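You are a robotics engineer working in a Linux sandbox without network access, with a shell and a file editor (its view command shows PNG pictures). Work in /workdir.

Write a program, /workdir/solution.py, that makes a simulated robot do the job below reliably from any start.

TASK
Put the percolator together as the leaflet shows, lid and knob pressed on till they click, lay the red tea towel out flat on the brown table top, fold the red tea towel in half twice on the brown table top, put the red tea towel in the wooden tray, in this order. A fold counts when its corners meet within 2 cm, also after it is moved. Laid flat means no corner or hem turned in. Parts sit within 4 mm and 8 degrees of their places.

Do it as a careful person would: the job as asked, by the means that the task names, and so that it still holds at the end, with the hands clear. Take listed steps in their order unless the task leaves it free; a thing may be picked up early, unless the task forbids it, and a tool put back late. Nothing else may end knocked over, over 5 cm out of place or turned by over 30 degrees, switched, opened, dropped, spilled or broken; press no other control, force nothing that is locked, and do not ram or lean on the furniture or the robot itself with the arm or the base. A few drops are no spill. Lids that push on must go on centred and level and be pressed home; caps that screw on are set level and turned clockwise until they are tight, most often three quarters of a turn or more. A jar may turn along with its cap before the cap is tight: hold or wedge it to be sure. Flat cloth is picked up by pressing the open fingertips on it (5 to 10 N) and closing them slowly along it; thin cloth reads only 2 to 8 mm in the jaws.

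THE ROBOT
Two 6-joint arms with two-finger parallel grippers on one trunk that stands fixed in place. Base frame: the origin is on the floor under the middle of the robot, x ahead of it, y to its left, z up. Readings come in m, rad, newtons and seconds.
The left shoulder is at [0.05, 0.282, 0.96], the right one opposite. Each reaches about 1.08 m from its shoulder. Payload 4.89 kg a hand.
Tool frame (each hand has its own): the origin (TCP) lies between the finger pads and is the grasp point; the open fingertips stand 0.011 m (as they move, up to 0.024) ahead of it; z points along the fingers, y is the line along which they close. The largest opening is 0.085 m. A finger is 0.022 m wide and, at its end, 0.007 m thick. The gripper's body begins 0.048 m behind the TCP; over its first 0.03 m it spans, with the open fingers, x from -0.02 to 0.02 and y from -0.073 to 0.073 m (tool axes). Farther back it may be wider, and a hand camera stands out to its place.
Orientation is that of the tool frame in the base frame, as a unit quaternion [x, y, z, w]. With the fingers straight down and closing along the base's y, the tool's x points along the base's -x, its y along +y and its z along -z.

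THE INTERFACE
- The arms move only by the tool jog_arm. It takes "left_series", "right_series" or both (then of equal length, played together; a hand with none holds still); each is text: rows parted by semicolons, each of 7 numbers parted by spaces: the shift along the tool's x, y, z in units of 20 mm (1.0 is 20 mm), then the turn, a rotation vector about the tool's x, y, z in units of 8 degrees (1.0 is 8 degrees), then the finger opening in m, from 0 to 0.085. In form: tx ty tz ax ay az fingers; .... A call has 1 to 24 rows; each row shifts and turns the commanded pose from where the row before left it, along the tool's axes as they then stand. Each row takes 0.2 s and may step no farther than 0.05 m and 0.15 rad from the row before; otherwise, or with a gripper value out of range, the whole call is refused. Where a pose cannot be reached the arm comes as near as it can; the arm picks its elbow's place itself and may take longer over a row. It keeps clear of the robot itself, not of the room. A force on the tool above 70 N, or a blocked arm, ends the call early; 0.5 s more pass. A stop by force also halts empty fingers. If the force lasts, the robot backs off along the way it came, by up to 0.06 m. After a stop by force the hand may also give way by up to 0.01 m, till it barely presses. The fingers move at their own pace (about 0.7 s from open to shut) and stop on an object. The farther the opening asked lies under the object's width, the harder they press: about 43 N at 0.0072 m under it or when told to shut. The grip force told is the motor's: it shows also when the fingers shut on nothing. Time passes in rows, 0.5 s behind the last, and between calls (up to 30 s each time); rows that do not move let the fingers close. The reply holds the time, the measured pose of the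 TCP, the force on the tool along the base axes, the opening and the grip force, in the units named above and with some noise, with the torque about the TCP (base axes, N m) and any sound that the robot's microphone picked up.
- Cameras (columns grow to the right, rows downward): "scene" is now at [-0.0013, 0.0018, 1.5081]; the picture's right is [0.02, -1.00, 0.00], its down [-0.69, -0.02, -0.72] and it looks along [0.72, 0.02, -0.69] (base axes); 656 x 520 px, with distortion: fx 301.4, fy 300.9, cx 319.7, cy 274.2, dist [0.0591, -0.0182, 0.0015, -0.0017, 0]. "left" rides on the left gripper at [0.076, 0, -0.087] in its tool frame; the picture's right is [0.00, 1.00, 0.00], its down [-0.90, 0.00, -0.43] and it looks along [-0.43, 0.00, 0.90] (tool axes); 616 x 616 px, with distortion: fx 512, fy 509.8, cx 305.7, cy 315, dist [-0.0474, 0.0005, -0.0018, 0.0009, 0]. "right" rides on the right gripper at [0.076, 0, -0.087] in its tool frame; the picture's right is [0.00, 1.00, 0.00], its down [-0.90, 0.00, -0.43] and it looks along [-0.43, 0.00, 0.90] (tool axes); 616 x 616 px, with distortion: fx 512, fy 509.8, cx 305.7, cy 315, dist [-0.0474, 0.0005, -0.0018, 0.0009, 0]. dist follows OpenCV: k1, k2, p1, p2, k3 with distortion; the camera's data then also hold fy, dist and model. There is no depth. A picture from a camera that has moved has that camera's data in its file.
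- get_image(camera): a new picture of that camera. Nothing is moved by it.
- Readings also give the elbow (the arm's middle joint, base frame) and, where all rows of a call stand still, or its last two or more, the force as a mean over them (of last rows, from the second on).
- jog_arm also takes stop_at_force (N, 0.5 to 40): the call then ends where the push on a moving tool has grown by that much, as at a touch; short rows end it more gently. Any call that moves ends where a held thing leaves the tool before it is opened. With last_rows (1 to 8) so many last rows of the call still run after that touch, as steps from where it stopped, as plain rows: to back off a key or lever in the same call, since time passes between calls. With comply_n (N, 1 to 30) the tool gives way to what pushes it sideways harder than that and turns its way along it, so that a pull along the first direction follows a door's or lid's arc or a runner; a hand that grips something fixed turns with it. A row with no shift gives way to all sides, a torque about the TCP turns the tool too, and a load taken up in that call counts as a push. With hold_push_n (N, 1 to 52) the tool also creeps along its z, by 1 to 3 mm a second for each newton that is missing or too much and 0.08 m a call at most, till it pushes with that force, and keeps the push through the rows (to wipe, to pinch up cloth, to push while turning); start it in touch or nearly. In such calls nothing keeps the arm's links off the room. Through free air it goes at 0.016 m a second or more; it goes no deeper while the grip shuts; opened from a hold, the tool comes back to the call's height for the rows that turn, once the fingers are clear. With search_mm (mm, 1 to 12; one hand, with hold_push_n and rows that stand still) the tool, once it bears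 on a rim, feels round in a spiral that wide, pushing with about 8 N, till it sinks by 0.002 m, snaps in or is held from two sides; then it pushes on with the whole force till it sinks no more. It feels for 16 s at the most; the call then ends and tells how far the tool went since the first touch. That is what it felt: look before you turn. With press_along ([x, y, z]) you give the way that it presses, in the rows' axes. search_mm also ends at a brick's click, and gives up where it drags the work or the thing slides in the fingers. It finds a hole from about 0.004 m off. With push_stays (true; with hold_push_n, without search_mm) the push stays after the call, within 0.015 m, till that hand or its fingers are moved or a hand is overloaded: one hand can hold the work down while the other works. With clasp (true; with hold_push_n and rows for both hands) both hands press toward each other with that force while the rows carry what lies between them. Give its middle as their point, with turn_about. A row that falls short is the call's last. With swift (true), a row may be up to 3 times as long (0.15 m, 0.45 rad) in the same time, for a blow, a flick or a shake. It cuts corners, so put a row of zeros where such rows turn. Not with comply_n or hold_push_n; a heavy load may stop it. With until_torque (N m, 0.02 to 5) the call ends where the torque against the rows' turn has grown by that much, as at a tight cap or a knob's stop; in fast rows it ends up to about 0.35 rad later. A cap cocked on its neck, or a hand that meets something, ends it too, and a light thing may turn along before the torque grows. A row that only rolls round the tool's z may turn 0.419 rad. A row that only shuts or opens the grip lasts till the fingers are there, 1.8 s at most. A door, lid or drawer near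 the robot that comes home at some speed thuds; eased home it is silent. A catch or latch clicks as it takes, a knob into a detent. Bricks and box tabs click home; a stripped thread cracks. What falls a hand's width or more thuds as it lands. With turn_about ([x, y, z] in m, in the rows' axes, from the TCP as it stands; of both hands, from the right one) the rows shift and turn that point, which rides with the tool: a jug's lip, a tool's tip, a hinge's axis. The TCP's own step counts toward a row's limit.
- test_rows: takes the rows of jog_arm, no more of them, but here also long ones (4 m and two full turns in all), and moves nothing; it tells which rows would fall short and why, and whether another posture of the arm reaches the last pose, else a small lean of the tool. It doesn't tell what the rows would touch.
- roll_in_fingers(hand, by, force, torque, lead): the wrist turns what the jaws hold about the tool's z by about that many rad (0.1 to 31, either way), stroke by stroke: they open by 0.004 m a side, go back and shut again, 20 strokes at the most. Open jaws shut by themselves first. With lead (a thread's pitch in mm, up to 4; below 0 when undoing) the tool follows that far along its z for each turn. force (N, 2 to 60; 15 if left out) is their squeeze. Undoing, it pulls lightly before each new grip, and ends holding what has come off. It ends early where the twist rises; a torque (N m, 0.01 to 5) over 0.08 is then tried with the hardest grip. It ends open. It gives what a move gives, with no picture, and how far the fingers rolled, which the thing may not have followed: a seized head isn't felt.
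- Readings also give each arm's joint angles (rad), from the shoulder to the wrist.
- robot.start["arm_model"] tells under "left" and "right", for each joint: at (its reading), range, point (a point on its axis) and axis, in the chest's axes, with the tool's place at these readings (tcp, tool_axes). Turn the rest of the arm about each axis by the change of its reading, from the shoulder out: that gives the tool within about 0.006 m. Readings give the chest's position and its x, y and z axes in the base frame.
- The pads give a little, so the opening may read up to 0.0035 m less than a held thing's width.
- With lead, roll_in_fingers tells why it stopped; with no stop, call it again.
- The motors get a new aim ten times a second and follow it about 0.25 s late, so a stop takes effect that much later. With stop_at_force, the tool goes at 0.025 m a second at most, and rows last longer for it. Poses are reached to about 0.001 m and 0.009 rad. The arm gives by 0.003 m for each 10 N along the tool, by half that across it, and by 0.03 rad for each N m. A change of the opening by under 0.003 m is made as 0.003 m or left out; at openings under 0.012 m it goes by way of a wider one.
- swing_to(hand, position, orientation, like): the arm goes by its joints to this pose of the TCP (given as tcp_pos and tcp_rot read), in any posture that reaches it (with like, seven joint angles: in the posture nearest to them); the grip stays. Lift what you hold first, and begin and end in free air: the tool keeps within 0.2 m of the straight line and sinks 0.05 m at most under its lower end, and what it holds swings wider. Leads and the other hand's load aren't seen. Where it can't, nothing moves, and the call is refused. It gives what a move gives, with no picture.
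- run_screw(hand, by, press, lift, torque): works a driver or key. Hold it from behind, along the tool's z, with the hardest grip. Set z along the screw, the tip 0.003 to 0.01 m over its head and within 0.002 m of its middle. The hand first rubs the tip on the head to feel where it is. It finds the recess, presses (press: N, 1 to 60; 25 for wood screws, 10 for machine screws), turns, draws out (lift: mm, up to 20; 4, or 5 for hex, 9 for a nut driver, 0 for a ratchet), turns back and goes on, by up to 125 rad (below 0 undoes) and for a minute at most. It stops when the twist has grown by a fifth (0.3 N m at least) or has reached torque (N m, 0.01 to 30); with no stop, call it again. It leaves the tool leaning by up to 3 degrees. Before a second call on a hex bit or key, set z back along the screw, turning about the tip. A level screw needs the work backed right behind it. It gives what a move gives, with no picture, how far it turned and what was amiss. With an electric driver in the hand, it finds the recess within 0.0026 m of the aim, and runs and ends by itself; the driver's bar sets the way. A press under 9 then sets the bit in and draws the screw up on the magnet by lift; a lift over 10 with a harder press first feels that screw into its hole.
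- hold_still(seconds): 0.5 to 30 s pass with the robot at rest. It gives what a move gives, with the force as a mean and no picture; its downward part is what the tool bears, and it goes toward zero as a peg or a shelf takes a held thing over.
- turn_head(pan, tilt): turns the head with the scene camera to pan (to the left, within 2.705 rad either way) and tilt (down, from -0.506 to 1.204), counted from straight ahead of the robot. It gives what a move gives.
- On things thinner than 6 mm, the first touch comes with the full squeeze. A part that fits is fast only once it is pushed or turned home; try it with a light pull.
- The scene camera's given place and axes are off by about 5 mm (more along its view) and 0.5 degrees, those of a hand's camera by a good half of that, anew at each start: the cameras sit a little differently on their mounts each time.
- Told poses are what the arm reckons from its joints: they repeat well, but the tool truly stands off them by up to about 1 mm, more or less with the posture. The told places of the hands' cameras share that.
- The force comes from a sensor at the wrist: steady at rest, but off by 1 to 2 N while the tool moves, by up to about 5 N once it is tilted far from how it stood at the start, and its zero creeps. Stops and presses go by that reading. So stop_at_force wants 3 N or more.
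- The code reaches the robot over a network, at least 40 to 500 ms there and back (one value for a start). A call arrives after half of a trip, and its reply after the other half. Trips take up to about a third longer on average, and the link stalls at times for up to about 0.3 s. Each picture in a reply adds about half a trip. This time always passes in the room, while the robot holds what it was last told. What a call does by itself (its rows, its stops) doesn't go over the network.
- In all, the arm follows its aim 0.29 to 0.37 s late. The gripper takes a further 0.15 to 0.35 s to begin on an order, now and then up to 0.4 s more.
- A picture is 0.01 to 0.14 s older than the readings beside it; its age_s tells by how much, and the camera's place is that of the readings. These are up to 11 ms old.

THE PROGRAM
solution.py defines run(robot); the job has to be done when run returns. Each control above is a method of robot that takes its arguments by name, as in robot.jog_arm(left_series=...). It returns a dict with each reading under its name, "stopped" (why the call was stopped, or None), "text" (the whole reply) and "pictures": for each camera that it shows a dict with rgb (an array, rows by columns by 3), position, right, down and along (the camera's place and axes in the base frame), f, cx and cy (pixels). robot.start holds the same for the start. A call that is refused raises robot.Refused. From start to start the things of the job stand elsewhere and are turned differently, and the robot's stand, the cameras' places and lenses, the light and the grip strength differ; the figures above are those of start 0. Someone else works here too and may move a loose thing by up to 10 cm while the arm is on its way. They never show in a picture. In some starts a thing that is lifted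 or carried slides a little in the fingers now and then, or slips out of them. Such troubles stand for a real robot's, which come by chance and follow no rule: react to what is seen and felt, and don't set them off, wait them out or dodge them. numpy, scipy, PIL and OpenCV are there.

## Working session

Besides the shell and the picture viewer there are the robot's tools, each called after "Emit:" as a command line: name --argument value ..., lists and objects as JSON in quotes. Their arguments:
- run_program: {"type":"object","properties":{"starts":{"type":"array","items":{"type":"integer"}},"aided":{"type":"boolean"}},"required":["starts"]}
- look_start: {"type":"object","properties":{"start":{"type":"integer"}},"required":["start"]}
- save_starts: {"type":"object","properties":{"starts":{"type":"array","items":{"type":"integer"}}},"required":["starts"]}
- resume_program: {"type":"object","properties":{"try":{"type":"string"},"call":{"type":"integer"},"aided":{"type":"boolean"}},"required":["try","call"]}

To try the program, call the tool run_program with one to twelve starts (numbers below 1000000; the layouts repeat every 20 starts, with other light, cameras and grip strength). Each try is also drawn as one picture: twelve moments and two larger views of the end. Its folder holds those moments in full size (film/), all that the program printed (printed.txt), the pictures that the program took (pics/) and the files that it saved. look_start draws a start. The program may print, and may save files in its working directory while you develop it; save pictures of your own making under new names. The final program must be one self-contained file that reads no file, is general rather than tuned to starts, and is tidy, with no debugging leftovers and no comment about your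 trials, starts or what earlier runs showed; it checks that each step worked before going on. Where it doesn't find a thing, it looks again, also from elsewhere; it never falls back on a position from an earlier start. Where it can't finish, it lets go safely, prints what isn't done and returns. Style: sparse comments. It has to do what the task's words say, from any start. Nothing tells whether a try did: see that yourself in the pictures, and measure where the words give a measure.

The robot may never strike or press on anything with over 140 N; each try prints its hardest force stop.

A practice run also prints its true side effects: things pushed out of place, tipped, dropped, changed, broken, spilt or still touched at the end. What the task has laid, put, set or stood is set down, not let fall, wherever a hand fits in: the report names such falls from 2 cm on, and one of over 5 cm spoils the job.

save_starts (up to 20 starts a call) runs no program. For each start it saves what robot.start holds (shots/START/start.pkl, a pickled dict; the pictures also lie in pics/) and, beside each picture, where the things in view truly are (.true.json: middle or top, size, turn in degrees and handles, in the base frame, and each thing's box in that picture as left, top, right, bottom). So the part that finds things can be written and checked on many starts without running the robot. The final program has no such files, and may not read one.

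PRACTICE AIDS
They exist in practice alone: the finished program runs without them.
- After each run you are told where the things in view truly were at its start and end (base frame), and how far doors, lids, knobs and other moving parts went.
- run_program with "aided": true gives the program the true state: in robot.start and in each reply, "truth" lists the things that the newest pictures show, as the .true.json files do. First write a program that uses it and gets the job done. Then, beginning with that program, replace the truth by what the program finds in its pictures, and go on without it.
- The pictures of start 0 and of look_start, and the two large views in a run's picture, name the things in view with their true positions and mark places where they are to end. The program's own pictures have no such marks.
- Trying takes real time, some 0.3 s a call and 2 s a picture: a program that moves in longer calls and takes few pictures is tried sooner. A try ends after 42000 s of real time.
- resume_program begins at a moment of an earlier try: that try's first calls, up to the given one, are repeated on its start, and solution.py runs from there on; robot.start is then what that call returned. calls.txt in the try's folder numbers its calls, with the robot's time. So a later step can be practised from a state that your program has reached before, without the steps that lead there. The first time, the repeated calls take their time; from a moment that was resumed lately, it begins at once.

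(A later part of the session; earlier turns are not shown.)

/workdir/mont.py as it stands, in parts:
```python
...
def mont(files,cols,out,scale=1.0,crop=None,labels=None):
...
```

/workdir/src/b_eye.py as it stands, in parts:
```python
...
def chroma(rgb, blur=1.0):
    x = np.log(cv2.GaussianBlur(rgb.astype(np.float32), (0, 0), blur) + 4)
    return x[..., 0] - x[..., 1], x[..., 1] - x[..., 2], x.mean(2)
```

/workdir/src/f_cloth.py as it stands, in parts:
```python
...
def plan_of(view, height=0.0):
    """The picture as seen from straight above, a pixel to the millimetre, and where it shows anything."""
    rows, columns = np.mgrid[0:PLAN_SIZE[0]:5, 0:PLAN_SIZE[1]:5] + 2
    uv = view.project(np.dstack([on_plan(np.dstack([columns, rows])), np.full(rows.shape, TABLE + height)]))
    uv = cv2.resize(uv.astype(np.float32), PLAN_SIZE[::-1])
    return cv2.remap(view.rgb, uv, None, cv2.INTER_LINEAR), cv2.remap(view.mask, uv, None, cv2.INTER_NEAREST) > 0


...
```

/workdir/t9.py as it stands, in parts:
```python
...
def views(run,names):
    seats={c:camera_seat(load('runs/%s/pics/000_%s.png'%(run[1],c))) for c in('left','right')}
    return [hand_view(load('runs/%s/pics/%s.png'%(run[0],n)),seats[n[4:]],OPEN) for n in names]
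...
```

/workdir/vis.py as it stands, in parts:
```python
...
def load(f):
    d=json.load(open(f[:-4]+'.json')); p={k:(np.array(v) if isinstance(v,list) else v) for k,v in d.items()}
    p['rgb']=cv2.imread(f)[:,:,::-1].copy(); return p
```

```bash
cd /workdir; cat src/f_cloth.py src/g_towel.py
```

```text
# Seeing the towel and the tray

PLAN_AT, PLAN_SIZE = np.array([0.56, -0.55]), (660, 1350)
TRAY = 0.29, 0.22
Tip = namedtuple("Tip", "at edges angle score")
Sight = namedtuple("Sight", "mask whole centre tips")
Oblong = namedtuple("Oblong", "centre along length width")


def on_plan(pixels):
    return np.asarray(pixels, float)[..., ::-1] * 0.001 + PLAN_AT


def plan_of(view, height=0.0):
    """The picture as seen from straight above, a pixel to the millimetre, and where it shows anything."""
    rows, columns = np.mgrid[0:PLAN_SIZE[0]:5, 0:PLAN_SIZE[1]:5] + 2
    uv = view.project(np.dstack([on_plan(np.dstack([columns, rows])), np.full(rows.shape, TABLE + height)]))
    uv = cv2.resize(uv.astype(np.float32), PLAN_SIZE[::-1])
    return cv2.remap(view.rgb, uv, None, cv2.INTER_LINEAR), cv2.remap(view.mask, uv, None, cv2.INTER_NEAREST) > 0


def disk(radius):
    return cv2.getStructuringElement(cv2.MORPH_ELLIPSE, (2 * radius + 1, 2 * radius + 1))


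def opened(mask, radius):
    return cv2.morphologyEx(mask.astype(np.uint8), cv2.MORPH_OPEN, disk(radius))


def contour(mask):
    return max(cv2.findContours(mask.astype(np.uint8), cv2.RETR_EXTERNAL, cv2.CHAIN_APPROX_NONE)[0], key=cv2.contourArea)


def filled(mask):
    return cv2.drawContours(np.zeros(mask.shape, np.uint8), [contour(mask)], 0, 1, -1) > 0


def against_wood(rgb, seen):
    """Redness, yellowness and lightness over those of the table top, and where that shows."""
    layers = np.array(chroma(rgb))
    wood = seen & (layers[1] - 0.3 * layers[0] > np.percentile((layers[1] - 0.3 * layers[0])[seen], 50))
    for _ in range(3):
        red, yellow, light = layers - np.median(layers[:, wood][:, ::7], 1)[:, None, None]
        wood = seen & (np.abs(yellow - 0.3 * red) < 0.12) & (np.abs(red) < 0.17)
    return red, yellow, light, wood


def cloth_mask(rgb, seen):
    """The towel's red checks, and the pale stripes and hems beside them."""
    red, yellow, light, wood = against_wood(rgb, seen)
    hue = yellow - 0.3 * red
    checks = opened(seen & (red > 0.2) & (hue < -0.15) & (light > -0.6), 2)
    if checks.sum() < 600:
        return np.zeros_like(seen), red
    near = cv2.distanceTransform(1 - checks, cv2.DIST_L2, 3) < 28
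    weight = np.where(near, 0.05, 1).astype(np.float32) * wood

    def spread(image):
        return cv2.resize(cv2.GaussianBlur(cv2.resize(image, None, fx=0.125, fy=0.125, interpolation=cv2.INTER_AREA), (0, 0), 4), PLAN_SIZE[::-1])

    cut = 0.55 * np.median(hue[checks > 0]) + 0.45 * spread(hue * weight) / (spread(weight) + 1e-6)
    mask = opened(seen & near & (hue < cut) & (red > -0.62) & ((light > -0.25) | (red > -0.1)), 1)
    count, labels = cv2.connectedComponents(cv2.morphologyEx(mask, cv2.MORPH_CLOSE, disk(2)))
    votes = np.bincount(labels[checks > 0], minlength=count)[1:]
    return (filled(labels == votes.argmax() + 1) if count > 1 else np.zeros_like(seen)), red


def outline(mask):
    """Points a millimetre apart round the mask, in pixels."""
    c = ndi.gaussian_filter1d(contour(mask)[:, 0].astype(float), 1.2, axis=0, mode="wrap")
    c = np.vstack([c, c[:1]])
    t = np.r_[0, np.cumsum(norm(np.diff(c, axis=0)))]
    return np.stack([np.interp(np.arange(0, t[-1]), t, c[:, i]) for i in (0, 1)], 1)


def find_tips(mask, seen, redness):
    """The outline's sharp points, scored by how much they look like a corner of the weave."""
    c = outline(mask)
    before, after = unit(c - np.roll(c, 12, 0)), unit(np.roll(c, -12, 0) - c)
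    bend = np.degrees(np.arctan2(np.sign(cross(c, np.roll(c, -1, 0)).sum()) * cross(before, after), (before * after).sum(1)))
    slope = cv2.Sobel(redness, cv2.CV_32F, 1, 0, ksize=5) + 1j * cv2.Sobel(redness, cv2.CV_32F, 0, 1, ksize=5)
    inner = np.argwhere(cv2.erode(mask.astype(np.uint8), disk(4)))
    room = cv2.distanceTransform(seen.astype(np.uint8), cv2.DIST_L2, 3)
    tips = []
    for i in np.flatnonzero((bend > 40) & (bend == ndi.maximum_filter1d(bend, 21, mode="wrap"))):
        sides = [c[(i + way * np.arange(5, 30)) % len(c)] for way in (1, -1)]
        middles = [side.mean(0) for side in sides]
        fits = [np.linalg.svd(side - middle, full_matrices=False) for side, middle in zip(sides, middles)]
        edges = [vt[0] * np.sign(vt[0] @ (middle - c[i])) for (_, _, vt), middle in zip(fits, middles)]
        angle = np.degrees(np.arccos(np.clip(edges[0] @ edges[1], -1, 1)))
        if not 15 < angle < 140 or room[int(c[i, 1]), int(c[i, 0])] < 8:
            continue
        point = middles[0] + edges[0] * cross(middles[1] - middles[0], edges[1]) / cross(*edges)
        blunt, wavy = norm(point - c[i]), max(s[1] for _, s, _ in fits) / 5
        g = slope[tuple(inner[norm(inner - c[i, ::-1]) < 48].T)]
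        weave = (np.abs(g) ** 2 * np.exp(4j * np.angle(g))).sum() / ((np.abs(g) ** 2).sum() + 1e-9)
        square = min((weave * np.exp(-4j * np.arctan2(e[1], e[0]))).real for e in edges)
        score = square - abs(angle - 90) / 40 - max(0, wavy - 0.3) / 2 - max(0, blunt - 2.5) / 8
        tips.append(Tip(on_plan(point if blunt < 6 else c[i]), [e[::-1] for e in edges], angle, score))
    return sorted(tips, key=lambda tip: -tip.score)


def see_towel(views):
    """What these views together show of the towel, or None."""
    mask, seen, redness = np.ones(PLAN_SIZE, bool), np.zeros(PLAN_SIZE, bool), np.zeros(PLAN_SIZE, np.float32)
    for view in views:
        rgb, shown = plan_of(view)
        cloth, red = cloth_mask(rgb, shown)
        mask &= cloth | ~shown
        seen |= shown
        redness[shown] = red[shown]
    mask = opened(mask & seen, 1)
    if mask.sum() < 1000:
        return None
    mask = filled(mask)
    whole = not (cv2.dilate(mask.astype(np.uint8), disk(3)) & ~seen).any()
    return Sight(mask, whole, on_plan(np.argwhere(mask).mean(0)[::-1]), find_tips(mask, seen, redness))


def oblong(mask):
    a, b, c, _ = on_plan(cv2.boxPoints(cv2.minAreaRect(contour(mask))))
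    long, short = sorted((b - a, c - b), key=norm, reverse=True)
    return Oblong((a + c) / 2, unit(long), norm(long), norm(short))


def corners_of(shape, margin=0.0):
    along, across = shape.along * (shape.length / 2 + margin), left_of(shape.along) * (shape.width / 2 + margin)
    return shape.centre + np.array([along + across, along - across, -along - across, across - along])


def see_tray(view):
    """The place where a tray's outline best covers the pale wood in the picture, or None."""
    rgb, seen = plan_of(view, 0.02)
    red, yellow, light, _ = against_wood(rgb, seen)
    pale = np.clip((light - 0.2) * 8, -1, 1) * seen
    pale = cv2.resize(np.where((yellow - 0.3 * red > -0.14) & (red < 0.05), pale, np.minimum(pale, 0)).astype(np.float32),
                      None, fx=1 / 3, fy=1 / 3, interpolation=cv2.INTER_AREA)
    offsets = (np.dstack(np.mgrid[-70:71, -70:71])) * 0.003
    best, tray = 0.3, None
    for along in toward(np.arange(-90, 90, 3)):
        outside = np.maximum(np.abs(offsets @ along) - TRAY[0] / 2, np.abs(offsets @ left_of(along)) - TRAY[1] / 2)
        rim = np.where(np.abs(outside) < 0.025, -np.sign(outside), 0.2 * (outside < 0)).astype(np.float32)
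        score = cv2.filter2D(pale, -1, rim / np.abs(rim).sum(), borderType=cv2.BORDER_CONSTANT)
        _, top, _, pixel = cv2.minMaxLoc(score)
        if top > best:
            best, tray = top, Oblong(on_plan(np.array(pixel) * 3 + 1), along, *TRAY)
    log("tray", tray, best)
    return tray


# Spreading, folding and putting away the towel

FRONT = 0.61
LONG, SHORT = 0.35, 0.25
SPAN, INSET = 0.044, 0.013
# spot: where the jaws shut; sweep: how far they travel to it while they shut; R: the tool's axes
Pinch = namedtuple("Pinch", "spot sweep R span")


def flat3(xy):
    return np.r_[xy[:2], 0.0]


def facing(camera_side, lean=0.0):
    """Fingers down with the camera toward this side, leaning by lean away from it."""
    return tool(heading(-np.asarray(camera_side)), lean)


def on_tips(xy, R, height, width=0.0):
    """The TCP's place for the fingertips at this place and height over the table."""
    return at(xy - R[:2, 2] * tip_ahead(width), height + tip_drop(R, width))


def trailing(R, way, degrees):
    """The tool tipped so that its fingertips lag behind on this way."""
    return turn(flat3(left_of(way)), degrees) @ R


class Towel:
    def __init__(self, rig, posts):
        self.rig, self.hands, self.posts = rig, (rig.left, rig.right), posts
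        self.tray, self.centre = None, np.array([0.88, 0.1])

    def fly(self, goals, lift=0.1):
        """Takes the hands to their poses from above; a hand that has none gets out of the way."""
        routes = {}
        for hand in self.hands:
            pos, R, width = goals.get(hand) or (at((0.6, 0.45 * hand.side), 0.36), tool(), OPEN)
            routes[hand] = [(at(hand.pos, max(hand.pos[2] - TABLE, lift)),), (at(pos, max(pos[2] - TABLE, 0.14)), R, width), (pos,)]
        return self.rig.glide(routes)

    def overlook(self, centre):
        x = np.clip(centre[0] - 0.075, 0.66, 0.72)
        R = tool(0, np.clip(np.degrees(np.arctan((centre[0] - 0.075 - x) / 0.47)), 0, 25))
        y = np.clip(centre[1], -0.15, 0.25)
        self.fly({hand: (*hand.leaning(at((x, y + 0.14 * hand.side), 0.38), R), OPEN) for hand in self.hands})
        return [hand.look() for hand in self.hands]

    def survey(self):
        for retry in (None, (0.78, 0.0), (0.95, 0.1), (0.85, 0.35), (0.8, -0.2)):
            sight = see_towel(self.overlook(self.centre if retry is None else retry))
            if sight and not sight.whole:
                sight = see_towel(self.overlook(sight.centre))
            if sight:
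                self.centre = sight.centre
                log("sight", sight.whole, sight.centre, [(t.at.round(3).tolist(), round(t.angle), round(t.score, 2)) for t in sight.tips], TRUTH("red tea towel"))
                return sight
        raise Trouble("the towel was not found")

    def find_tray(self):
        guess = self.tray or see_tray(self.rig.scene())
        for x, y in ([guess.centre] if guess else []) + [(0.87, 0.42), (0.87, 0.62), (0.87, 0.25)]:
            self.fly({self.rig.left: (at((min(x - 0.1, 0.76), y), 0.36), tool(0, 8), OPEN)})
            self.tray = see_tray(self.rig.left.look())
            if self.tray:
                return
        raise Trouble("the tray was not found")

    def lane(self, length):
        """The y to lay something so long about, between the tray and the percolator."""
        lo, hi = max(p[1] + p[2] for p in self.posts) + 0.1, corners_of(self.tray)[:, 1].min() - 0.035
        return min(max(0.0, lo + length / 2), hi - length / 2)

    def fits(self, hand, pinch):
        rim = np.vstack([np.linspace(a, b, 20) for a, b in zip(corners_of(self.tray), np.roll(corners_of(self.tray), 1, 0))])
        posts = self.posts + [(*p, 0.002, 0.03) for p in rim] + [(*pinch.spot, 5, -0.006)]
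        low = [on_tips(xy, pinch.R, 0, pinch.span) for xy in (pinch.spot - pinch.sweep, pinch.spot)]
        return (pinch.spot[0] > FRONT + 0.012 and min(clearance(p, pinch.R, pinch.span, posts) for p in low) > 0.003
                and hand.reaches((low[0] + UP * 0.12, pinch.R), (low[0], pinch.R), (low[1], pinch.R)))

    def aim(self, hand, spot, sweep, sides, span=SPAN, leans=(0, 10, -10, 20, -20, 30, -30)):
        """A pinch there that the hand can make, with its camera toward one of these sides."""
        options = (Pinch(spot, sweep, facing(side, lean), span) for side in sides for lean in leans)
        return next((pinch for pinch in options if self.fits(hand, pinch)), None)

    def at_tip(self, hand, tip):
        axis = unit(tip.edges[0] + tip.edges[1])
        return self.aim(hand, tip.at + 0.036 * axis, np.zeros(2), (-axis, axis))

    def at_hem(self, hand, tip, other, body):
        """A pinch across the hem that runs from this corner to the other."""
        along = unit(other - tip.at)
        hem = max(tip.edges, key=lambda edge: edge @ along)
        inward = left_of(hem) * np.sign(left_of(hem) @ (tip.edges[0] + tip.edges[1]))
        return self.aim(hand, tip.at + 0.02 * hem + (INSET + SPAN) * inward, SPAN / 2 * inward, (-hem, hem))

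    def pinch(self, pinches):
        """Pinches the cloth up with one hand after the other; gives the hands that hold it."""
        self.fly({hand: (on_tips(p.spot - p.sweep, p.R, 0.03, p.span), p.R, p.span) for hand, p in pinches.items()})
        for hand, p in pinches.items():
            hand.look()
            hand.settle(on_tips(p.spot - p.sweep, p.R, 0.012, p.span), p.R)
            hand.feel(hand.pos - UP * 0.02, 0.015)
            start = hand.pos
            log("touch", hand.name, start, hand.force)
            shares = np.r_[0, 0, np.linspace(0, 1, int(p.span / 0.005) + 1)[1:], 1, 1]
            self.rig.play({hand: [(start + flat3(p.sweep) * max(0, s - 0.2 * (s < 1)), p.R, p.span * (1 - s)) for s in shares]},
                          hold_push_n=7, press_along=list(-p.R[2]))
            log("pinch", hand.name, hand.pos, hand.force, hand.width)
            hand.move((hand.pos + UP * 0.009, None, 0), speed=0.05, ease=0.2)
            hand.look()
            log("lifted", hand.pos, hand.width, TRUTH("red tea towel"))
        return self.holding(pinches)

    def holding(self, hands):
        return [hand for hand in hands if hand.asked == 0 and hand.width > 0.0006]

    def let_go(self, hands):
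        for hand in hands:
            hand.look()
        log("down", [h.pos for h in hands], TRUTH("red tea towel"))
        self.rig.play({hand: [(hand.pos, hand.R, width) for width in (0.015, 0.03, 0.045, 0.06, 0.06)] for hand in hands})
        for hand in hands:
            hand.look()
        self.rig.glide({hand: [(hand.pos - 0.05 * hand.R[:, 2],)] for hand in hands}, speed=0.1)
        self.centre = np.array([0.77, self.lane(0.4)])

    def trail(self, hand, ahead=1):
        """Hangs the towel from one hand and draws it down along the table, so that the farthest corner trails."""
        start = min(0.19, corners_of(self.tray)[:, 1].min() - 0.05)
        R = facing((0, -ahead))
        rise, top, low, end = (hand.leaning(at(xy, height), R) for xy, height in (
            ((0.8, (hand.pos[1] + start) / 2), 0.32), ((0.74, start), 0.47), ((0.74, start - 0.39), 0.07), ((0.74, start - 0.45), 0.03)))
        if hand.move((hand.pos + UP * 0.05,), rise, top):
            self.rig.wait()
            self.rig.scene()
            log("hung", hand.pos, hand.width, TRUTH("red tea towel"))
            hand.move((top[0] - Y * 0.04 - UP * 0.055,), low, (on_tips(end[0], end[1], 0.003, 0.045), end[1]), speed=0.15)
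        self.let_go([hand])

    def lay(self, gap, drop, way):
        """Hangs the towel between both hands and lays it down toward the robot (way -1) or away from it (way 1)."""
        middle = self.lane(gap + 0.05)
        first, last = (0.94, 0.685) if way < 0 else (0.645, 0.88)
        routes, downs = {}, {}
        for hand in self.hands:
            y, camera = middle + hand.side * gap / 2, np.sign(hand.R[1, 0])
            def axes(lean):
                return tool(0, lean, -90 * camera)
            routes[hand] = [(hand.pos + UP * 0.04,), (at((0.78, y), drop + 0.11), axes(10)), (at((first, y), drop + 0.08), axes(32 * (way < 0)))]
            downs[hand] = [(at((first + way * 0.015, y), drop + 0.02),), (at((last - way * 0.05, y), 0.055), axes(20 * (way < 0))),
                           (on_tips((last, y), axes(0), 0.004), axes(0))]
        if self.rig.glide(routes, speed=0.18):
            self.rig.wait()
            self.rig.scene()
            log("hung", [(h.pos, h.width, h.force) for h in self.hands], TRUTH("red tea towel"))
        holding = self.holding(self.hands)
        if len(holding) == 2:
            self.rig.glide(downs, speed=0.12)
            self.let_go(self.hands)
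        else:
            self.recover(holding)

    def recover(self, holding):
        if holding:
            hand = holding[0]
            other = self.hands[hand is self.rig.left]
            other.grip(0.045)
            other.move((other.pos + UP * 0.06,), (at((0.6, 0.45 * other.side), 0.36), tool(), OPEN))
            self.trail(hand)

    def drag(self, sight):
        """Takes the heap where it lies thick and hangs it out."""
        depth = cv2.distanceTransform(sight.mask.astype(np.uint8), cv2.DIST_L2, 3)
        pixels = np.argwhere(depth > 0.6 * depth.max())[::40]
        for spot in on_plan(pixels[np.argsort(-pixels[:, 0])][:, ::-1]):
            for hand in self.hands[::-1]:
                p = self.aim(hand, spot, np.zeros(2), [-toward(hand.bearing(spot))], 0.06, (0, 10, 20))
                if p:
                    self.fly({hand: (on_tips(spot, p.R, 0.06, p.span), p.R, p.span)})
                    hand.feel(on_tips(spot, p.R, 0.004, p.span))
                    hand.grip(0)
                    log("heap", hand.pos, hand.width)
                    return self.trail(hand) if self.holding([hand]) else self.let_go([hand])
        raise Trouble("the towel is out of reach")

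    def flat_corners(self, sight):
        """The corners in their order round the towel if it lies flat, else None."""
        shape = oblong(sight.mask)
        found = [min(sight.tips, key=lambda tip: norm(tip.at - corner), default=None) for corner in corners_of(shape)]
        log("flat?", shape, sight.mask.sum() * 1e-6 / shape.length / shape.width)
        if shape.length > 0.34 and shape.width > 0.235 and sight.mask.sum() * 1e-6 > 0.93 * shape.length * shape.width and all(
                tip and norm(tip.at - corner) < 0.02 and abs(tip.angle - 90) < 15 for tip, corner in zip(found, corners_of(shape))):
            return found

    def pairs(self, sight):
        """Ways to take two corners, the most promising first: (pinches, gap, drop, way)."""
        options = []
        for a in sight.tips:
            for b in sight.tips:
                line = a.at - b.at
                if line[1] < 0.6 * norm(line) or not 0.3 < norm(line) < 0.47:
                    continue
                diagonal = norm(line) > 0.4
                options.append((a.score + b.score - 3 * diagonal + 0.5 * min(a.score, b.score), a, b, diagonal))
        for _, a, b, diagonal in sorted(options, key=lambda o: -o[0]):
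            pinches = {}
            for hand, tip, other in ((self.rig.left, a, b), (self.rig.right, b, a)):
                pinches[hand] = self.at_tip(hand, tip) if diagonal or tip.angle < 65 else self.at_hem(hand, tip, other.at, sight.centre)
            if all(pinches.values()):
                gap = norm(pinches[self.rig.left].spot - pinches[self.rig.right].spot)
                gap += max(0, (0.43 if diagonal else LONG) - norm(a.at - b.at))
                way = -1 if diagonal or cross(a.at - b.at, sight.centre - b.at) < 0 else 1
                log("pair", a.at, b.at, diagonal, gap, way)
                return pinches, gap, 0.2 if diagonal else 0.225, way

    def spread(self):
        for _ in range(5):
            sight = self.survey()
            corners = self.flat_corners(sight)
            if corners:
                return corners
            sight = sight._replace(tips=TRUE_TIPS(sight.tips))
            pair = self.pairs(sight)
            if pair:
                holding = self.pinch(pair[0])
                if len(holding) == 2:
                    self.lay(*pair[1:])
                else:
                    self.let_go(self.hands)
                continue
            options = ((hand, self.at_tip(hand, tip)) for tip in sight.tips for hand in self.hands[::-1])
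            hand, pinch = next((o for o in options if o[1]), (None, None))
            if not pinch:
                self.drag(sight)
            elif self.pinch({hand: pinch}):
                self.trail(hand, np.sign(pinch.R[:2, 0] @ (pinch.spot - sight.centre)))
            else:
                self.let_go([hand])
        raise Trouble("the towel does not lie flat")
```

```bash
cd /workdir; cat dev/x4.py; echo -----; cat dev/xlib.py; echo ----; cat dev/dbg.py dev/r2.py res.py lib.py tp.py lg.sh mk.sh
```

```text
def shot(rig, what, hands):
    for h in hands: h.look()
    log(what, [(h.pos, round(h.width * 1000, 1), h.force) for h in hands], TRUTH("red tea towel"))

def pinch2(self, pinches, push=7, level=True):
    rig = self.rig
    self.fly({hand: (on_tips(p.spot - p.sweep, p.R, 0.04, p.span), p.R, p.span) for hand, p in pinches.items()})
    rig.glide({hand: [(on_tips(p.spot - p.sweep, p.R, 0.004, p.span), p.R)] for hand, p in pinches.items()}, speed=0.05)
    shot(rig, 'over', pinches)
    def rock(tilts, count):
        rows = {}
        for h, p in pinches.items():
            R = p.R @ turn(X, tilts[h])
            pos = np.r_[on_tips(p.spot - p.sweep, R, 0, p.span)[:2], h.pos[2]]
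            half = h.R @ Rot.from_rotvec(Rot.from_matrix(h.R.T @ R).as_rotvec() / 2).as_matrix()
            rows[h] = [((pos + h.pos) / 2, half, p.span)] + [(pos, R, p.span)] * count
        rig.play(rows, hold_push_n=push)
        log('rock', [(round(tilts[h], 1), round(h.pos[2] * 1000, 1), h.force[2], h.reading('moment') @ h.R[:, 0]) for h in pinches])
        return {h: h.pos[2] + 0.0001 * h.force[2] for h in pinches}
    if level:
        one, other = rock(dict.fromkeys(pinches, 6), 7), rock(dict.fromkeys(pinches, -6), 7)
        rock({h: np.degrees((other[h] - one[h]) / (p.span + 0.01)) for h, p in pinches.items()}, 4)
        pinches = {h: p._replace(R=h.R) for h, p in pinches.items()}
    shares = np.r_[[0] * (1 if level else 5), np.linspace(0, 1, 10)[1:], 1, 1]
    rig.play({hand: [(hand.pos + flat3(p.sweep) * max(0, s - 0.2 * (s < 1)) + UP * 0.0001 * (i % 2), p.R, p.span * (1 - s)) for i, s in enumerate(shares)] for hand, p in pinches.items()}, hold_push_n=push)
    rig.glide({hand: [(hand.pos + UP * 0.009, None, 0)] for hand in pinches}, speed=0.05, ease=0.2)
    shot(rig, 'lifted', pinches)
    return self.holding(pinches)

def hang(rig, ends, upright, way, run, drop, lean):
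    routes = {}
    for h, end in ends.items():
        R = trailing(upright[h], way, lean)
        routes[h] = [(h.pos + UP * 0.04,), h.leaning(at((h.pos[:2] + end - way * run) / 2, drop + 0.06), trailing(upright[h], way, lean / 2)), h.leaning(on_tips(end - way * run, R, drop + 0.035), R)]
    rig.glide(routes, speed=0.15)
    rig.wait(); rig.scene()
    log('hung', [(h.pos, h.width * 1000) for h in ends], TRUTH("red tea towel"))

def sweep(rig, ends, upright, way, steps, **kw):
    """steps: (distance before the end, height of the fingertips, lean)"""
    return rig.glide({h: [(on_tips(end - way * back, trailing(upright[h], way, lean), height), trailing(upright[h], way, lean)) for back, height, lean in steps] for h, end in ends.items()}, **kw)

def lay_flat(towel):
    rig, hands, way = towel.rig, towel.hands, -X[:2]
    mid = towel.lane(0.45)
    upright = {h: tool(0, 0, -90 * np.sign(h.R[1, 0])) for h in hands}
    hang(rig, {h: np.array([0.72, mid + h.side * 0.15]) for h in hands}, upright, way, 0.24, 0.215, 30)
    rig.glide({h: [(h.pos + Y * h.side * 0.07,)] for h in hands}, speed=0.01, ease=0, stop_at_force=4)
    ends = {h: np.array([0.72, h.pos[1]]) for h in hands}
    sweep(rig, ends, upright, way, [(0.225, 0.225, 30), (0.035, 0.045, 0), (0.005, 0.028, -20)], speed=0.12)
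    sweep(rig, ends, upright, way, [(0.005, 0.004, -20)], speed=0.05)
    shot(rig, 'down', hands)
    rows = {}
    for h in hands:
        rows[h] = []
        for d, lean, w in [(0, -20, 0)] * 3 + [(0.001, -13, 0), (0.002, -6, 0), (0.003, 0, 0), (0.004, 6, 0), (0.005, 12, 0)] + [(0.005 + 0.045 * k, 12, min(0.044, 0.088 * k)) for k in np.linspace(0, 1, 13)[1:]]:
            R = trailing(upright[h], way, lean)
            xy = ends[h] + way * (d - 0.005 - w / 2) + Y[:2] * h.side * 0.06 * d
            rows[h].append((on_tips(xy, R, 0.004, w), R, w))
    rig.play(rows, hold_push_n=4)
    shot(rig, 'smoothed', hands)
    rig.glide({h: [(h.pos + UP * 0.04,)] for h in hands}, speed=0.06)

def let_off(rig, hands, way, width=0.035, back=0.04):
    rig.play({h: [(h.pos + h.R[:, 1] * np.sign(h.R[:2, 1] @ way) * width / 2 * k, h.R, width * k) for k in (0.25, 0.5, 0.75, 1, 1, 1)] for h in hands})
    shot(rig, 'opened', hands)
    rig.glide({h: [(h.pos - h.R[:, 2] * back,)] for h in hands}, speed=0.06)


def fold1(towel, s):
    rig = towel.rig; L, R = hands = towel.hands
    along = s.along * np.sign(s.along[1]); across = left_of(along)
    pinches = {h: towel.aim(h, s.centre + h.side * across * (s.width / 2 - 0.026), np.zeros(2), (across,), leans=(20 if h is R else 14,)) for h in hands}
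    if len(pinch2(towel, pinches, 7, False)) < 2: return
    ends = {L: np.array([0.622 + 0.026, -0.06]), R: np.array([0.622 + s.width - 0.026, -0.06])}
    upright = {L: tool(0, 14), R: tool(0, 20)}; way = -Y[:2]; drop = s.length / 2 - 0.022
    hang(rig, ends, upright, way, drop + 0.01, drop, 25)
    sweep(rig, ends, upright, way, [(drop, drop + 0.01, 25), (0.04, 0.035, 15), (0, 0.008, 0)], speed=0.12)
    shot(rig, 'down', hands)
    let_off(rig, hands, way, 0.03)

def scoop(edge, inward, camera, lean=0, span=0.052, tilt=5.5):
    return Pinch(edge + (span - 0.007) * inward, span / 2 * inward, trailing(facing(camera, lean), -inward, tilt), span)

def fold2(towel, s):
    rig = towel.rig; L, R = hands = towel.hands
    way = -s.along * np.sign(s.along[0]); left = -left_of(way)
    pinches = {h: scoop(s.centre - way * s.length / 2 + left * h.side * (s.width / 2 - (0.03 if h is R else 0.022)), way, left * h.side, 18 * (h is R)) for h in hands}
    if len(pinch2(towel, pinches, 7, False)) < 2: return
    travel = s.length - 0.09
    ends = {h: p.spot + way * travel for h, p in pinches.items()}
    upright = {h: facing(left * h.side, 18 * (h is R)) for h in hands}
    sweep(rig, ends, upright, way, [(travel - 0.012, 0.04, 5), (0.65 * travel, 0.075, 20), (0.4 * travel, 0.075, 35)], speed=0.1)
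    shot(rig, 'arc', hands)
    sweep(rig, ends, upright, way, [(0.02, 0.03, 50), (0, 0.008, 50)], speed=0.08)
    shot(rig, 'down', hands)
    let_off(rig, hands, -way, 0.045, 0.06)

def carry(towel, s):
    rig = towel.rig; L = rig.left
    along = s.along * np.sign(s.along[1]); near = left_of(along)
    p = scoop(s.centre + along * s.length / 2 + near * 0.015, -along, near, tilt=8)
    if not pinch2(towel, {L: p}, 7, False): return
    tray = towel.tray; way = -tray.along * np.sign(tray.along[0])
    ends = {L: tray.centre + way * (s.length / 2 - 0.04) - left_of(way) * 0.015}; upright = {L: facing(left_of(way))}; drop = s.length - 0.045
    hang(rig, ends, upright, way, drop - 0.01, drop + 0.02, 25)
    sweep(rig, ends, upright, way, [(drop - 0.012, drop + 0.012, 25), (0.025, 0.045, 5), (0, 0.016, -15)], speed=0.08)
    shot(rig, 'down', [L])
    let_off(rig, [L], way, 0.035, 0.06)
    towel.fly({L: (at((min(tray.centre[0] - 0.1, 0.76), tray.centre[1]), 0.36), tool(0, 8), OPEN)})
    shot(rig, 'end', [L])
def run(robot):
    rig, pot, towel = resumed(robot)
    for step in (fold1, fold2, carry):
        sight = towel.survey(); towel.flat_corners(sight)
        step(towel, oblong(sight.mask))
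-----
def shot(rig, what, hands):
    for h in hands: h.look()
    log(what, [(h.pos, round(h.width * 1000, 1), h.force) for h in hands], TRUTH("red tea towel"))

def pinch2(self, pinches, push=7, level=True):
    rig = self.rig
    self.fly({hand: (on_tips(p.spot - p.sweep, p.R, 0.04, p.span), p.R, p.span) for hand, p in pinches.items()})
    rig.glide({hand: [(on_tips(p.spot - p.sweep, p.R, 0.004, p.span), p.R)] for hand, p in pinches.items()}, speed=0.05)
    shot(rig, 'over', pinches)
    def rock(tilts, count):
        rows = {}
        for h, p in pinches.items():
            R = p.R @ turn(X, tilts[h])
            pos = np.r_[on_tips(p.spot - p.sweep, R, 0, p.span)[:2], h.pos[2]]
            half = h.R @ Rot.from_rotvec(Rot.from_matrix(h.R.T @ R).as_rotvec() / 2).as_matrix()
            rows[h] = [((pos + h.pos) / 2, half, p.span)] + [(pos, R, p.span)] * count
        rig.play(rows, hold_push_n=push)
        log('rock', [(round(tilts[h], 1), round(h.pos[2] * 1000, 1), h.force[2], h.reading('moment') @ h.R[:, 0]) for h in pinches])
        return {h: h.pos[2] + 0.0001 * h.force[2] for h in pinches}
    if level:
        one, other = rock(dict.fromkeys(pinches, 6), 7), rock(dict.fromkeys(pinches, -6), 7)
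        rock({h: np.degrees((other[h] - one[h]) / (p.span + 0.01)) for h, p in pinches.items()}, 4)
        pinches = {h: p._replace(R=h.R) for h, p in pinches.items()}
    shares = np.r_[[0] * (1 if level else 5), np.linspace(0, 1, 10)[1:], 1, 1]
    rig.play({hand: [(hand.pos + flat3(p.sweep) * max(0, s - 0.2 * (s < 1)) + UP * 0.0001 * (i % 2), p.R, p.span * (1 - s)) for i, s in enumerate(shares)] for hand, p in pinches.items()}, hold_push_n=push)
    rig.glide({hand: [(hand.pos + UP * 0.009, None, 0)] for hand in pinches}, speed=0.05, ease=0.2)
    shot(rig, 'lifted', pinches)
    return self.holding(pinches)

def hang(rig, ends, upright, way, run, drop, lean):
    routes = {}
    for h, end in ends.items():
        R = trailing(upright[h], way, lean)
        routes[h] = [(h.pos + UP * 0.04,), h.leaning(at((h.pos[:2] + end - way * run) / 2, drop + 0.06), trailing(upright[h], way, lean / 2)), h.leaning(on_tips(end - way * run, R, drop + 0.035), R)]
    rig.glide(routes, speed=0.15)
    rig.wait(); rig.scene()
    log('hung', [(h.pos, h.width * 1000) for h in ends], TRUTH("red tea towel"))

def sweep(rig, ends, upright, way, steps, **kw):
    """steps: (distance before the end, height of the fingertips, lean)"""
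    return rig.glide({h: [(on_tips(end - way * back, trailing(upright[h], way, lean), height), trailing(upright[h], way, lean)) for back, height, lean in steps] for h, end in ends.items()}, **kw)

def lay_flat(towel):
    rig, hands, way = towel.rig, towel.hands, -X[:2]
    mid = towel.lane(0.45)
    upright = {h: tool(0, 0, -90 * np.sign(h.R[1, 0])) for h in hands}
    hang(rig, {h: np.array([0.72, mid + h.side * 0.15]) for h in hands}, upright, way, 0.24, 0.215, 30)
    rig.glide({h: [(h.pos + Y * h.side * 0.07,)] for h in hands}, speed=0.01, ease=0, stop_at_force=4)
    ends = {h: np.array([0.72, h.pos[1]]) for h in hands}
    sweep(rig, ends, upright, way, [(0.225, 0.225, 30), (0.035, 0.045, 0), (0.005, 0.028, -20)], speed=0.12)
    sweep(rig, ends, upright, way, [(0.005, 0.004, -20)], speed=0.05)
    shot(rig, 'down', hands)
    rows = {}
    for h in hands:
        rows[h] = []
        for d, lean, w in [(0, -20, 0)] * 3 + [(0.001, -13, 0), (0.002, -6, 0), (0.003, 0, 0), (0.004, 6, 0), (0.005, 12, 0)] + [(0.005 + 0.045 * k, 12, min(0.044, 0.088 * k)) for k in np.linspace(0, 1, 13)[1:]]:
            R = trailing(upright[h], way, lean)
            xy = ends[h] + way * (d - 0.005 - w / 2) + Y[:2] * h.side * 0.06 * d
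            rows[h].append((on_tips(xy, R, 0.004, w), R, w))
    rig.play(rows, hold_push_n=4)
    shot(rig, 'smoothed', hands)
    rig.glide({h: [(h.pos + UP * 0.04,)] for h in hands}, speed=0.06)

def let_off(rig, hands, way, width=0.035, back=0.04):
    rig.play({h: [(h.pos + h.R[:, 1] * np.sign(h.R[:2, 1] @ way) * width / 2 * k, h.R, width * k) for k in (0.25, 0.5, 0.75, 1, 1, 1)] for h in hands})
    shot(rig, 'opened', hands)
    rig.glide({h: [(h.pos - h.R[:, 2] * back,)] for h in hands}, speed=0.06)


def fold1(towel, s):
    rig = towel.rig; L, R = hands = towel.hands
    along = s.along * np.sign(s.along[1]); across = left_of(along)
    pinches = {h: towel.aim(h, s.centre + h.side * across * (s.width / 2 - 0.026), np.zeros(2), (across,), leans=(20 if h is R else 14,)) for h in hands}
    if len(pinch2(towel, pinches, 7, False)) < 2: return
    ends = {L: np.array([0.622 + 0.026, -0.06]), R: np.array([0.622 + s.width - 0.026, -0.06])}
    upright = {L: tool(0, 14), R: tool(0, 20)}; way = -Y[:2]; drop = s.length / 2 - 0.022
    hang(rig, ends, upright, way, drop + 0.01, drop, 25)
    sweep(rig, ends, upright, way, [(drop, drop + 0.01, 25), (0.04, 0.035, 15), (0, 0.008, 0)], speed=0.12)
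    shot(rig, 'down', hands)
    let_off(rig, hands, way, 0.03)

def scoop(edge, inward, camera, lean=0, span=0.052, tilt=5.5):
    return Pinch(edge + (span - 0.007) * inward, span / 2 * inward, trailing(facing(camera, lean), -inward, tilt), span)

def fold2(towel, s):
    rig = towel.rig; L, R = hands = towel.hands
    way = -s.along * np.sign(s.along[0]); left = -left_of(way)
    pinches = {h: scoop(s.centre - way * s.length / 2 + left * h.side * (s.width / 2 - (0.03 if h is R else 0.022)), way, left * h.side, 18 * (h is R)) for h in hands}
    if len(pinch2(towel, pinches, 7, False)) < 2: return
    travel = s.length - 0.09
    ends = {h: p.spot + way * travel for h, p in pinches.items()}
    upright = {h: facing(left * h.side, 18 * (h is R)) for h in hands}
    sweep(rig, ends, upright, way, [(travel - 0.012, 0.04, 5), (0.65 * travel, 0.075, 20), (0.4 * travel, 0.075, 35)], speed=0.1)
    shot(rig, 'arc', hands)
    sweep(rig, ends, upright, way, [(0.02, 0.03, 50), (0, 0.008, 50)], speed=0.08)
    shot(rig, 'down', hands)
    let_off(rig, hands, -way, 0.045, 0.06)

def carry(towel, s):
    rig = towel.rig; L = rig.left
    along = s.along * np.sign(s.along[1]); near = left_of(along)
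    p = scoop(s.centre + along * s.length / 2 + near * 0.015, -along, near, tilt=8)
    if not pinch2(towel, {L: p}, 7, False): return
    tray = towel.tray; way = -tray.along * np.sign(tray.along[0])
    ends = {L: tray.centre + way * (s.length / 2 - 0.04) - left_of(way) * 0.015}; upright = {L: facing(left_of(way))}; drop = s.length - 0.045
    hang(rig, ends, upright, way, drop - 0.01, drop + 0.02, 25)
    sweep(rig, ends, upright, way, [(drop - 0.012, drop + 0.012, 25), (0.025, 0.045, 5), (0, 0.016, -15)], speed=0.08)
    shot(rig, 'down', [L])
    let_off(rig, [L], way, 0.035, 0.06)
    towel.fly({L: (at((min(tray.centre[0] - 0.1, 0.76), tray.centre[1]), 0.36), tool(0, 8), OPEN)})
    shot(rig, 'end', [L])
----


np.set_printoptions(precision=4, suppress=True, linewidth=200)
_log = open('log.txt', 'w')
_state = {}
def log(*a): print('%5.1f' % _state.get('time', 0), *a, file=_log, flush=True)
_N={'pot':'percolator pot','pump stem':'pump stem','basket':'grounds basket','spreader disc':'spreader disc','lid':'percolator lid','knob':'lid knob'}
def TRUTH(s):
    t=_state.get('truth',{}).get(_N.get(getattr(s,'name',None),s))
    return t and {k:t[k] for k in(('own_corners','lies_open','top_z') if 'own_corners' in t else ('centre','tilt','foot_top_z')) if k in t}
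class Spy:
    def __init__(s, robot): s._r=robot; s.start=robot.start; s.Refused=robot.Refused; s.n=0
    def __getattr__(s, k):
        f=getattr(s._r,k)
        def g(**kw):
            r=f(**kw); s.n+=1
            if 'time' in r: _state['time']=r['time']
            for t in r.get('truth') or []: _state.setdefault('truth',{})[t['name']]=t
            if k=='get_image': log('  pic',s.n,kw['camera'])
            else:
                ex=[l[:160] for l in r['text'].split('\n') if l and not l.startswith(('left_','right_','time','chest','head','left joints','right joints'))]
                if ex: log('  !!',s.n,ex)
            return r
        return g
def TRUE_TIPS(tips):
    k=np.array(_state['truth']['red tea towel']['own_corners'])
    return [t for t in tips if norm(k[:,:2]-t.at).min()<0.013]
def run(robot):
    rig=Rig(Spy(robot))
    try:
        pot=Assembly(rig); pot.run(); home=pot.make_room()
        log('STATE',pot.places[POT.name].tolist(),pot.spout)
        towel=Towel(rig,pot.pot_posts()); towel.find_tray(); towel.spread()
    except Trouble as e: print(e)
# res.py RUN devfile : builds solution.py for resume_program (embeds arm model, camera seats, pot and tray)
import sys,re
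exec(open('lib.py').read())
run='runs/'+sys.argv[1]; n=int(run.split('start')[-1])%20
st=pickle.load(open('shots/%d/start.pkl'%n,'rb'))
seats={c:[a.tolist() for a in camera_seat(load(run+'/pics/000_%s.png'%c))] for c in('left','right')}
L=open(run+'/log.txt').read()
pot,spout=re.search(r'STATE (\[.*\]) (\S+)',L).groups()
T=truth(n)['wooden tray inside']
def plain(o):
    if isinstance(o,dict): return {k:plain(v) for k,v in o.items()}
    return o.tolist() if hasattr(o,'tolist') else o
pre='''
_MODEL=%r
_SEATS=%r
def resumed(robot):
    global camera_seat
    spy=Spy(robot); start=dict(robot.hold_still(seconds=0.5)); start['arm_model']=_MODEL; start['pictures']={'left':'left','right':'right'}
    spy.start=start; camera_seat=lambda c:[np.array(a) for a in _SEATS[c]]
    rig=Rig(spy)
    for h in (rig.left,rig.right): h.asked=min(OPEN,h.width) if h.width>0.009 else 0
    pot=Assembly(rig); pot.places[POT.name]=np.array(%s); pot.spout=%s; pot.done=list(PARTS)
    towel=Towel(rig,pot.pot_posts()); towel.tray=Oblong(np.array(%r),toward(%r),*TRAY); towel.centre=np.array([0.77,0.0])
    return rig,pot,towel
'''%(plain(st['arm_model']),seats,pot,spout,T['top'][:2],T['yaw']+90)
src=''.join(open(f).read() for f in sorted(glob.glob('src/[a-y]_*.py')))
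open('solution.py','w').write(src+open('dev/dbg.py').read()+pre+open(sys.argv[2]).read())
import glob,pickle,time,sys,os,json
for f in sorted(glob.glob('/workdir/src/[a-y]_*.py')): exec(compile(open(f).read(),f,'exec'))
def log(*a): pass
from vis import load; from mont import mont; from truthlib import truth
np.set_printoptions(precision=4, suppress=True, linewidth=170)
def dots(im,uv,s,col=(0,0,255),r=1):
    for p in uv.reshape(-1,2): cv2.circle(im,tuple(((p+.5)*s-.5).round().astype(int)),r,col,-1)
# tp.py run [first pic call no] [scale]: montage of the towel-stage pictures
import sys,glob
from mont import mont
import cv2
run='runs/'+sys.argv[1]; lo=int(sys.argv[2]); hi=int(sys.argv[3]); sc=float(sys.argv[4]) if len(sys.argv)>4 else 0.33
fs=[f for f in sorted(glob.glob(run+'/pics/*.png')) if lo<=int(f.split('/')[-1][:3])<=hi]
mont([cv2.resize(cv2.imread(f),(616,616)) for f in fs],int(1450/(616*sc)),'v/a.png',sc,labels=[f.split('/')[-1][:-4] for f in fs])
#!/bin/bash
# lg.sh run from-pattern
sed -n "/${2:-.}/,\$p" runs/$1/log.txt | grep -v "  pic " | grep -v "force on the tool changed by as much" | sed "s/array//g; s/np.float64//g; s/'own_corners'/K/; s/'lies_open'/open/; s/'top_z'/top/; s/  */ /g; s/0\.\([0-9][0-9][0-9]\)[0-9]*/.\1/g" | cut -c1-${3:-260}
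#!/bin/bash
cat "$@" > /workdir/solution.py
```

```bash
cd /workdir; ./lg.sh 018_start55 . 330 | head -40; cat runs/018_start55/calls.txt | sed -n '168,200p' | cut -c1-150; python3 -c "
import json;d=json.load(open('shots/0/pics/000_scene.true.json'));print([t for t in (d if isinstance(d,list) else d.get('things',d)) if 'towel' in str(t)])" | cut -c1-900
```

```text
309.9 sight True [.797 .002] [([.656, .215], 81, (0.49)), ([.923, .212], 94, (0.49)), ([.663, -0.2], 98, (0.34)), ([0.94, -.204], 76, (-0.29))] {K: [[.931, -.201, .752], [.663, -0.2, .742], [.656, .212, .741], [.922, 0.21, .741]], open: 0.98, top: .752}
309.9 flat? Oblong(centre=([.798, .005 ]), along=([-.017, .999]), length=(.422), width=(.277)) .952
316.0 over [(([.680, .002, .767]), 44.0, ([-0.3, -0.3, -0.2])), (([.904, .006, .766]), 44.4, ([ 0.5, 0.1, -0.1]))] {K: [[.931, -.201, .752], [.663, -0.2, .742], [.656, .212, .741], [.922, 0.21, .741]], open: 0.98, top: .752}
330.1 lifted [(([.681, .002, .772]), 2.4, ([ 0.3, -0.4, -0.7])), (([.906, .007 , .770]), 2.0, ([ 0.7, 0.1, -0.6]))] {K: [[.938, -.178, 0.75], [.666, -.184, .742], [.652, .193, .741], [.924, .198, .741]], open: 0.9, top: .763}
335.0 hung [(([.641, .128, .990]), 2.4), (([.865, .128, .991]), 2.0)] {K: [[.894, .133, .779], [.627, .137, .775], [.617, .154, .782], [.886, .155, .781]], open: 0.11, top: .983}
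338.9 !! 15 ['right hand out of reach, approached as far as the arm can: row 14 (row 14: the arm would meet the other arm; short by .009 m and .052 rad)']
338.9 down [(([ .643, -.054, .775]), 2.4, ([ 0.1, 0.9, -1.2])), (([ .866, -.048, .781]), 2.0, ([ 0.7, 0.5, -0.1]))] {K: [[.894, .121, .741], [.626, .133, .741], [.615, .137, .741], [.888, .138, .746]], open: 0.48, top: .773}
341.5 opened [(([ .642, -0.07 , .775]), 30.4, ([ 0.5, 0.7, -0.2])), (([ .866, -.062, .781]), 29.6, ([0.3, 0.4, 0.1]))] {K: [[.894, .121, .741], [.625, .132, .741], [.614, .135, .741], [.887, .138, .745]], open: 0.5, top: .757}
343.2 !! 21 ['left hand out of reach, approached as far as the arm can: row 2 (row 2: the arm would meet the other arm; short by .005 m and 0.0 rad)']
344.4 !! 22 ['left hand out of reach, approached as far as the arm can: row 2 (row 2: the arm would meet the other arm; short by .022 m and 0.0 rad)']
347.0 !! 25 ['left hand out of reach, approached as far as the arm can: row 2 (row 2: the arm would meet the other arm; short by .011 m and 0.0 rad)']
347.0 sight False [ .739 -.006] [([0.63, -.072], 100, (0.36)), ([.864, -.043], 126, (-1.15))] {K: [[.894, .121, .741], [.625, .132, .741], [.614, .135, .741], [.887, .138, .745]], open: 0.5, top: .757}
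347.0 flat? Oblong(centre=([.746, .013]), along=([.998, .047]), length=(.249), width=(.159)) .679
349.5 !! 28 ['left hand out of reach, approached as far as the arm can: row 1 (row 1: the arm would meet the other arm; short by .009 m and 0.0 rad)']
350.7 !! 29 ['left hand out of reach, approached as far as the arm can: row 2 (row 2: the arm would meet the other arm; short by .004 m and .017 rad)']
354.4 over [(([.674, .054, .806]), 52.4, ([-0.2, -0.1, 0.7])), (([ .870, -.052, .804]), 52.0, ([-0.1, 0. , 0.7]))] {K: [[.894, .121, .741], [.625, .132, .741], [.614, .135, .741], [.887, .138, .745]], open: 0.5, top: .757}
168 303.3 s jog_arm
169 307.1 s jog_arm
170 308.3 s hold_still
171 309.9 s jog_arm
172 310.1 s get_image
173 310.3 s get_image
174 313.9 s jog_arm
175 316.0 s jog_arm
176 316.1 s get_image
177 316.4 s get_image
178 328.9 s jog_arm
179 330.1 s jog_arm
180 330.3 s get_image
181 330.5 s get_image
182 333.9 s jog_arm
183 335.0 s hold_still
184 335.2 s get_image
185 338.9 s jog_arm
186 339.1 s get_image
187 339.3 s get_image
188 341.5 s jog_arm
189 341.6 s get_image
190 341.9 s get_image
191 343.2 s jog_arm
192 344.4 s jog_arm
193 344.6 s get_image
194 344.8 s get_image
195 347.0 s jog_arm
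196 347.2 s get_image
197 347.4 s get_image
198 349.5 s jog_arm
199 350.7 s jog_arm
200 354.4 s jog_arm
[{'name': 'red tea towel', 'centre': [0.885, 0.067, 0.759], 'corners': [[0.786, 0.147, 0.753], [0.799, 0.057, 0.765], [1.004, -0.024, 0.763], [1.059, 0.069, 0.741]], 'top_z': 0.803, 'own_corners': [[0.805, 0.096, 0.741], [0.902, 0.114, 0.743], [1.059, 0.069, 0.741], [0.885, -0.024, 0.741]], 'lies_open': 0.28, 'box': [280, 231, 334, 273]}]
```

```bash
cd /workdir; cat t9.py; ls runs/018_start55/pics | head -40 | tr '\n' ' '; echo; ls runs/012_start55/pics | grep png | tr '\n' ' '; ls runs/015_start55/pics | grep png | tr '\n' ' '; cat vis.py | head -20; cat truthlib.py
```

```text
exec(open('lib.py').read())
def views(run,names):
    seats={c:camera_seat(load('runs/%s/pics/000_%s.png'%(run[1],c))) for c in('left','right')}
    return [hand_view(load('runs/%s/pics/%s.png'%(run[0],n)),seats[n[4:]],OPEN) for n in names]
if __name__=='__main__':
    ims=[]
    for names in (('203_left','204_right'),('223_left','224_right'),('240_left','241_right')):
        for v in views(('012_start55','010_start55'),names):
            rgb,seen=plan_of(v); ims.append(np.ascontiguousarray(rgb[60:380,300:800,::-1]))
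    mont(ims,2,'v/a.png',1.4)
208_left.json 208_left.png 209_right.json 209_right.png 212_left.json 212_left.png 213_right.json 213_right.png 217_left.json 217_left.png 218_right.json 218_right.png 221_scene.json 221_scene.png 223_left.json 223_left.png 224_right.json 224_right.png 226_left.json 226_left.png 227_right.json 227_right.png 230_left.json 230_left.png 231_right.json 231_right.png 233_left.json 233_left.png 234_right.json 234_right.png 239_left.json 239_left.png 240_right.json 240_right.png 
175_left.png 176_right.png 182_left.png 183_right.png 186_scene.png 189_scene.png 192_left.png 193_right.png 195_left.png 196_right.png 198_left.png 199_right.png 203_left.png 204_right.png 210_left.png 211_right.png 214_scene.png 216_left.png 217_right.png 219_left.png 220_right.png 223_left.png 224_right.png 230_left.png 233_scene.png 235_left.png 237_left.png 240_left.png 241_right.png 228_left.png 229_right.png 232_left.png 240_left.png 242_left.png 245_left.png 249_right.png 257_right.png 259_right.png 262_right.png 266_left.png 267_right.png 270_left.png 274_left.png 276_left.png 280_left.png 283_left.png 284_right.png 287_right.png 295_right.png 297_right.png 300_right.png 303_left.png 304_right.png import numpy as np,cv2,json
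def load(f):
    d=json.load(open(f[:-4]+'.json')); p={k:(np.array(v) if isinstance(v,list) else v) for k,v in d.items()}
    p['rgb']=cv2.imread(f)[:,:,::-1].copy(); return p
import json,numpy as np
def truth(i):
    t={}
    for c in ['scene','left','right']:
        for th in json.load(open(f'/workdir/shots/{i%20}/pics/000_{c}.true.json'))['things']:
            t.setdefault(th['name'],th)
    return t
```

```bash
cd /workdir; cat > t11.py <<'E'
exec(open('t9.py').read().split("if __name__")[0])
def heights(views, lo=(60,300), hi=(400,820)):
    hs=np.arange(-0.004,0.03,0.002); costs=[]
    for h in hs:
        a,b=(chroma(plan_of(v,h)[0][lo[0]:hi[0],lo[1]:hi[1]])[0] for v in views)
        a,b=(x-cv2.blur(x,(51,1)) for x in (a,b))
        costs.append(cv2.GaussianBlur((a-b)**2,(0,0),12,sigmaY=3))
    return hs[np.argmin(costs,0)]
ims=[]
for run,names in ((('018_start55','010_start55'),('208_left','209_right')),(('012_start55','010_start55'),('203_left','204_right')),(('012_start55','010_start55'),('223_left','224_right'))):
    vs=views(run,names)
    rgb,seen=plan_of(vs[0]); ims.append(np.ascontiguousarray(rgb[60:400,300:820,::-1]))
    t=time.time(); H=heights(vs); print(time.time()-t)
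    ims.append(cv2.applyColorMap(np.clip((H+0.004)/0.024*255,0,255).astype(np.uint8),cv2.COLORMAP_JET))
mont(ims,2,'v/a.png',1.25)
E
python3 t11.py
```

```text
0.6972060203552246
0.5108304023742676
0.4900205135345459
```

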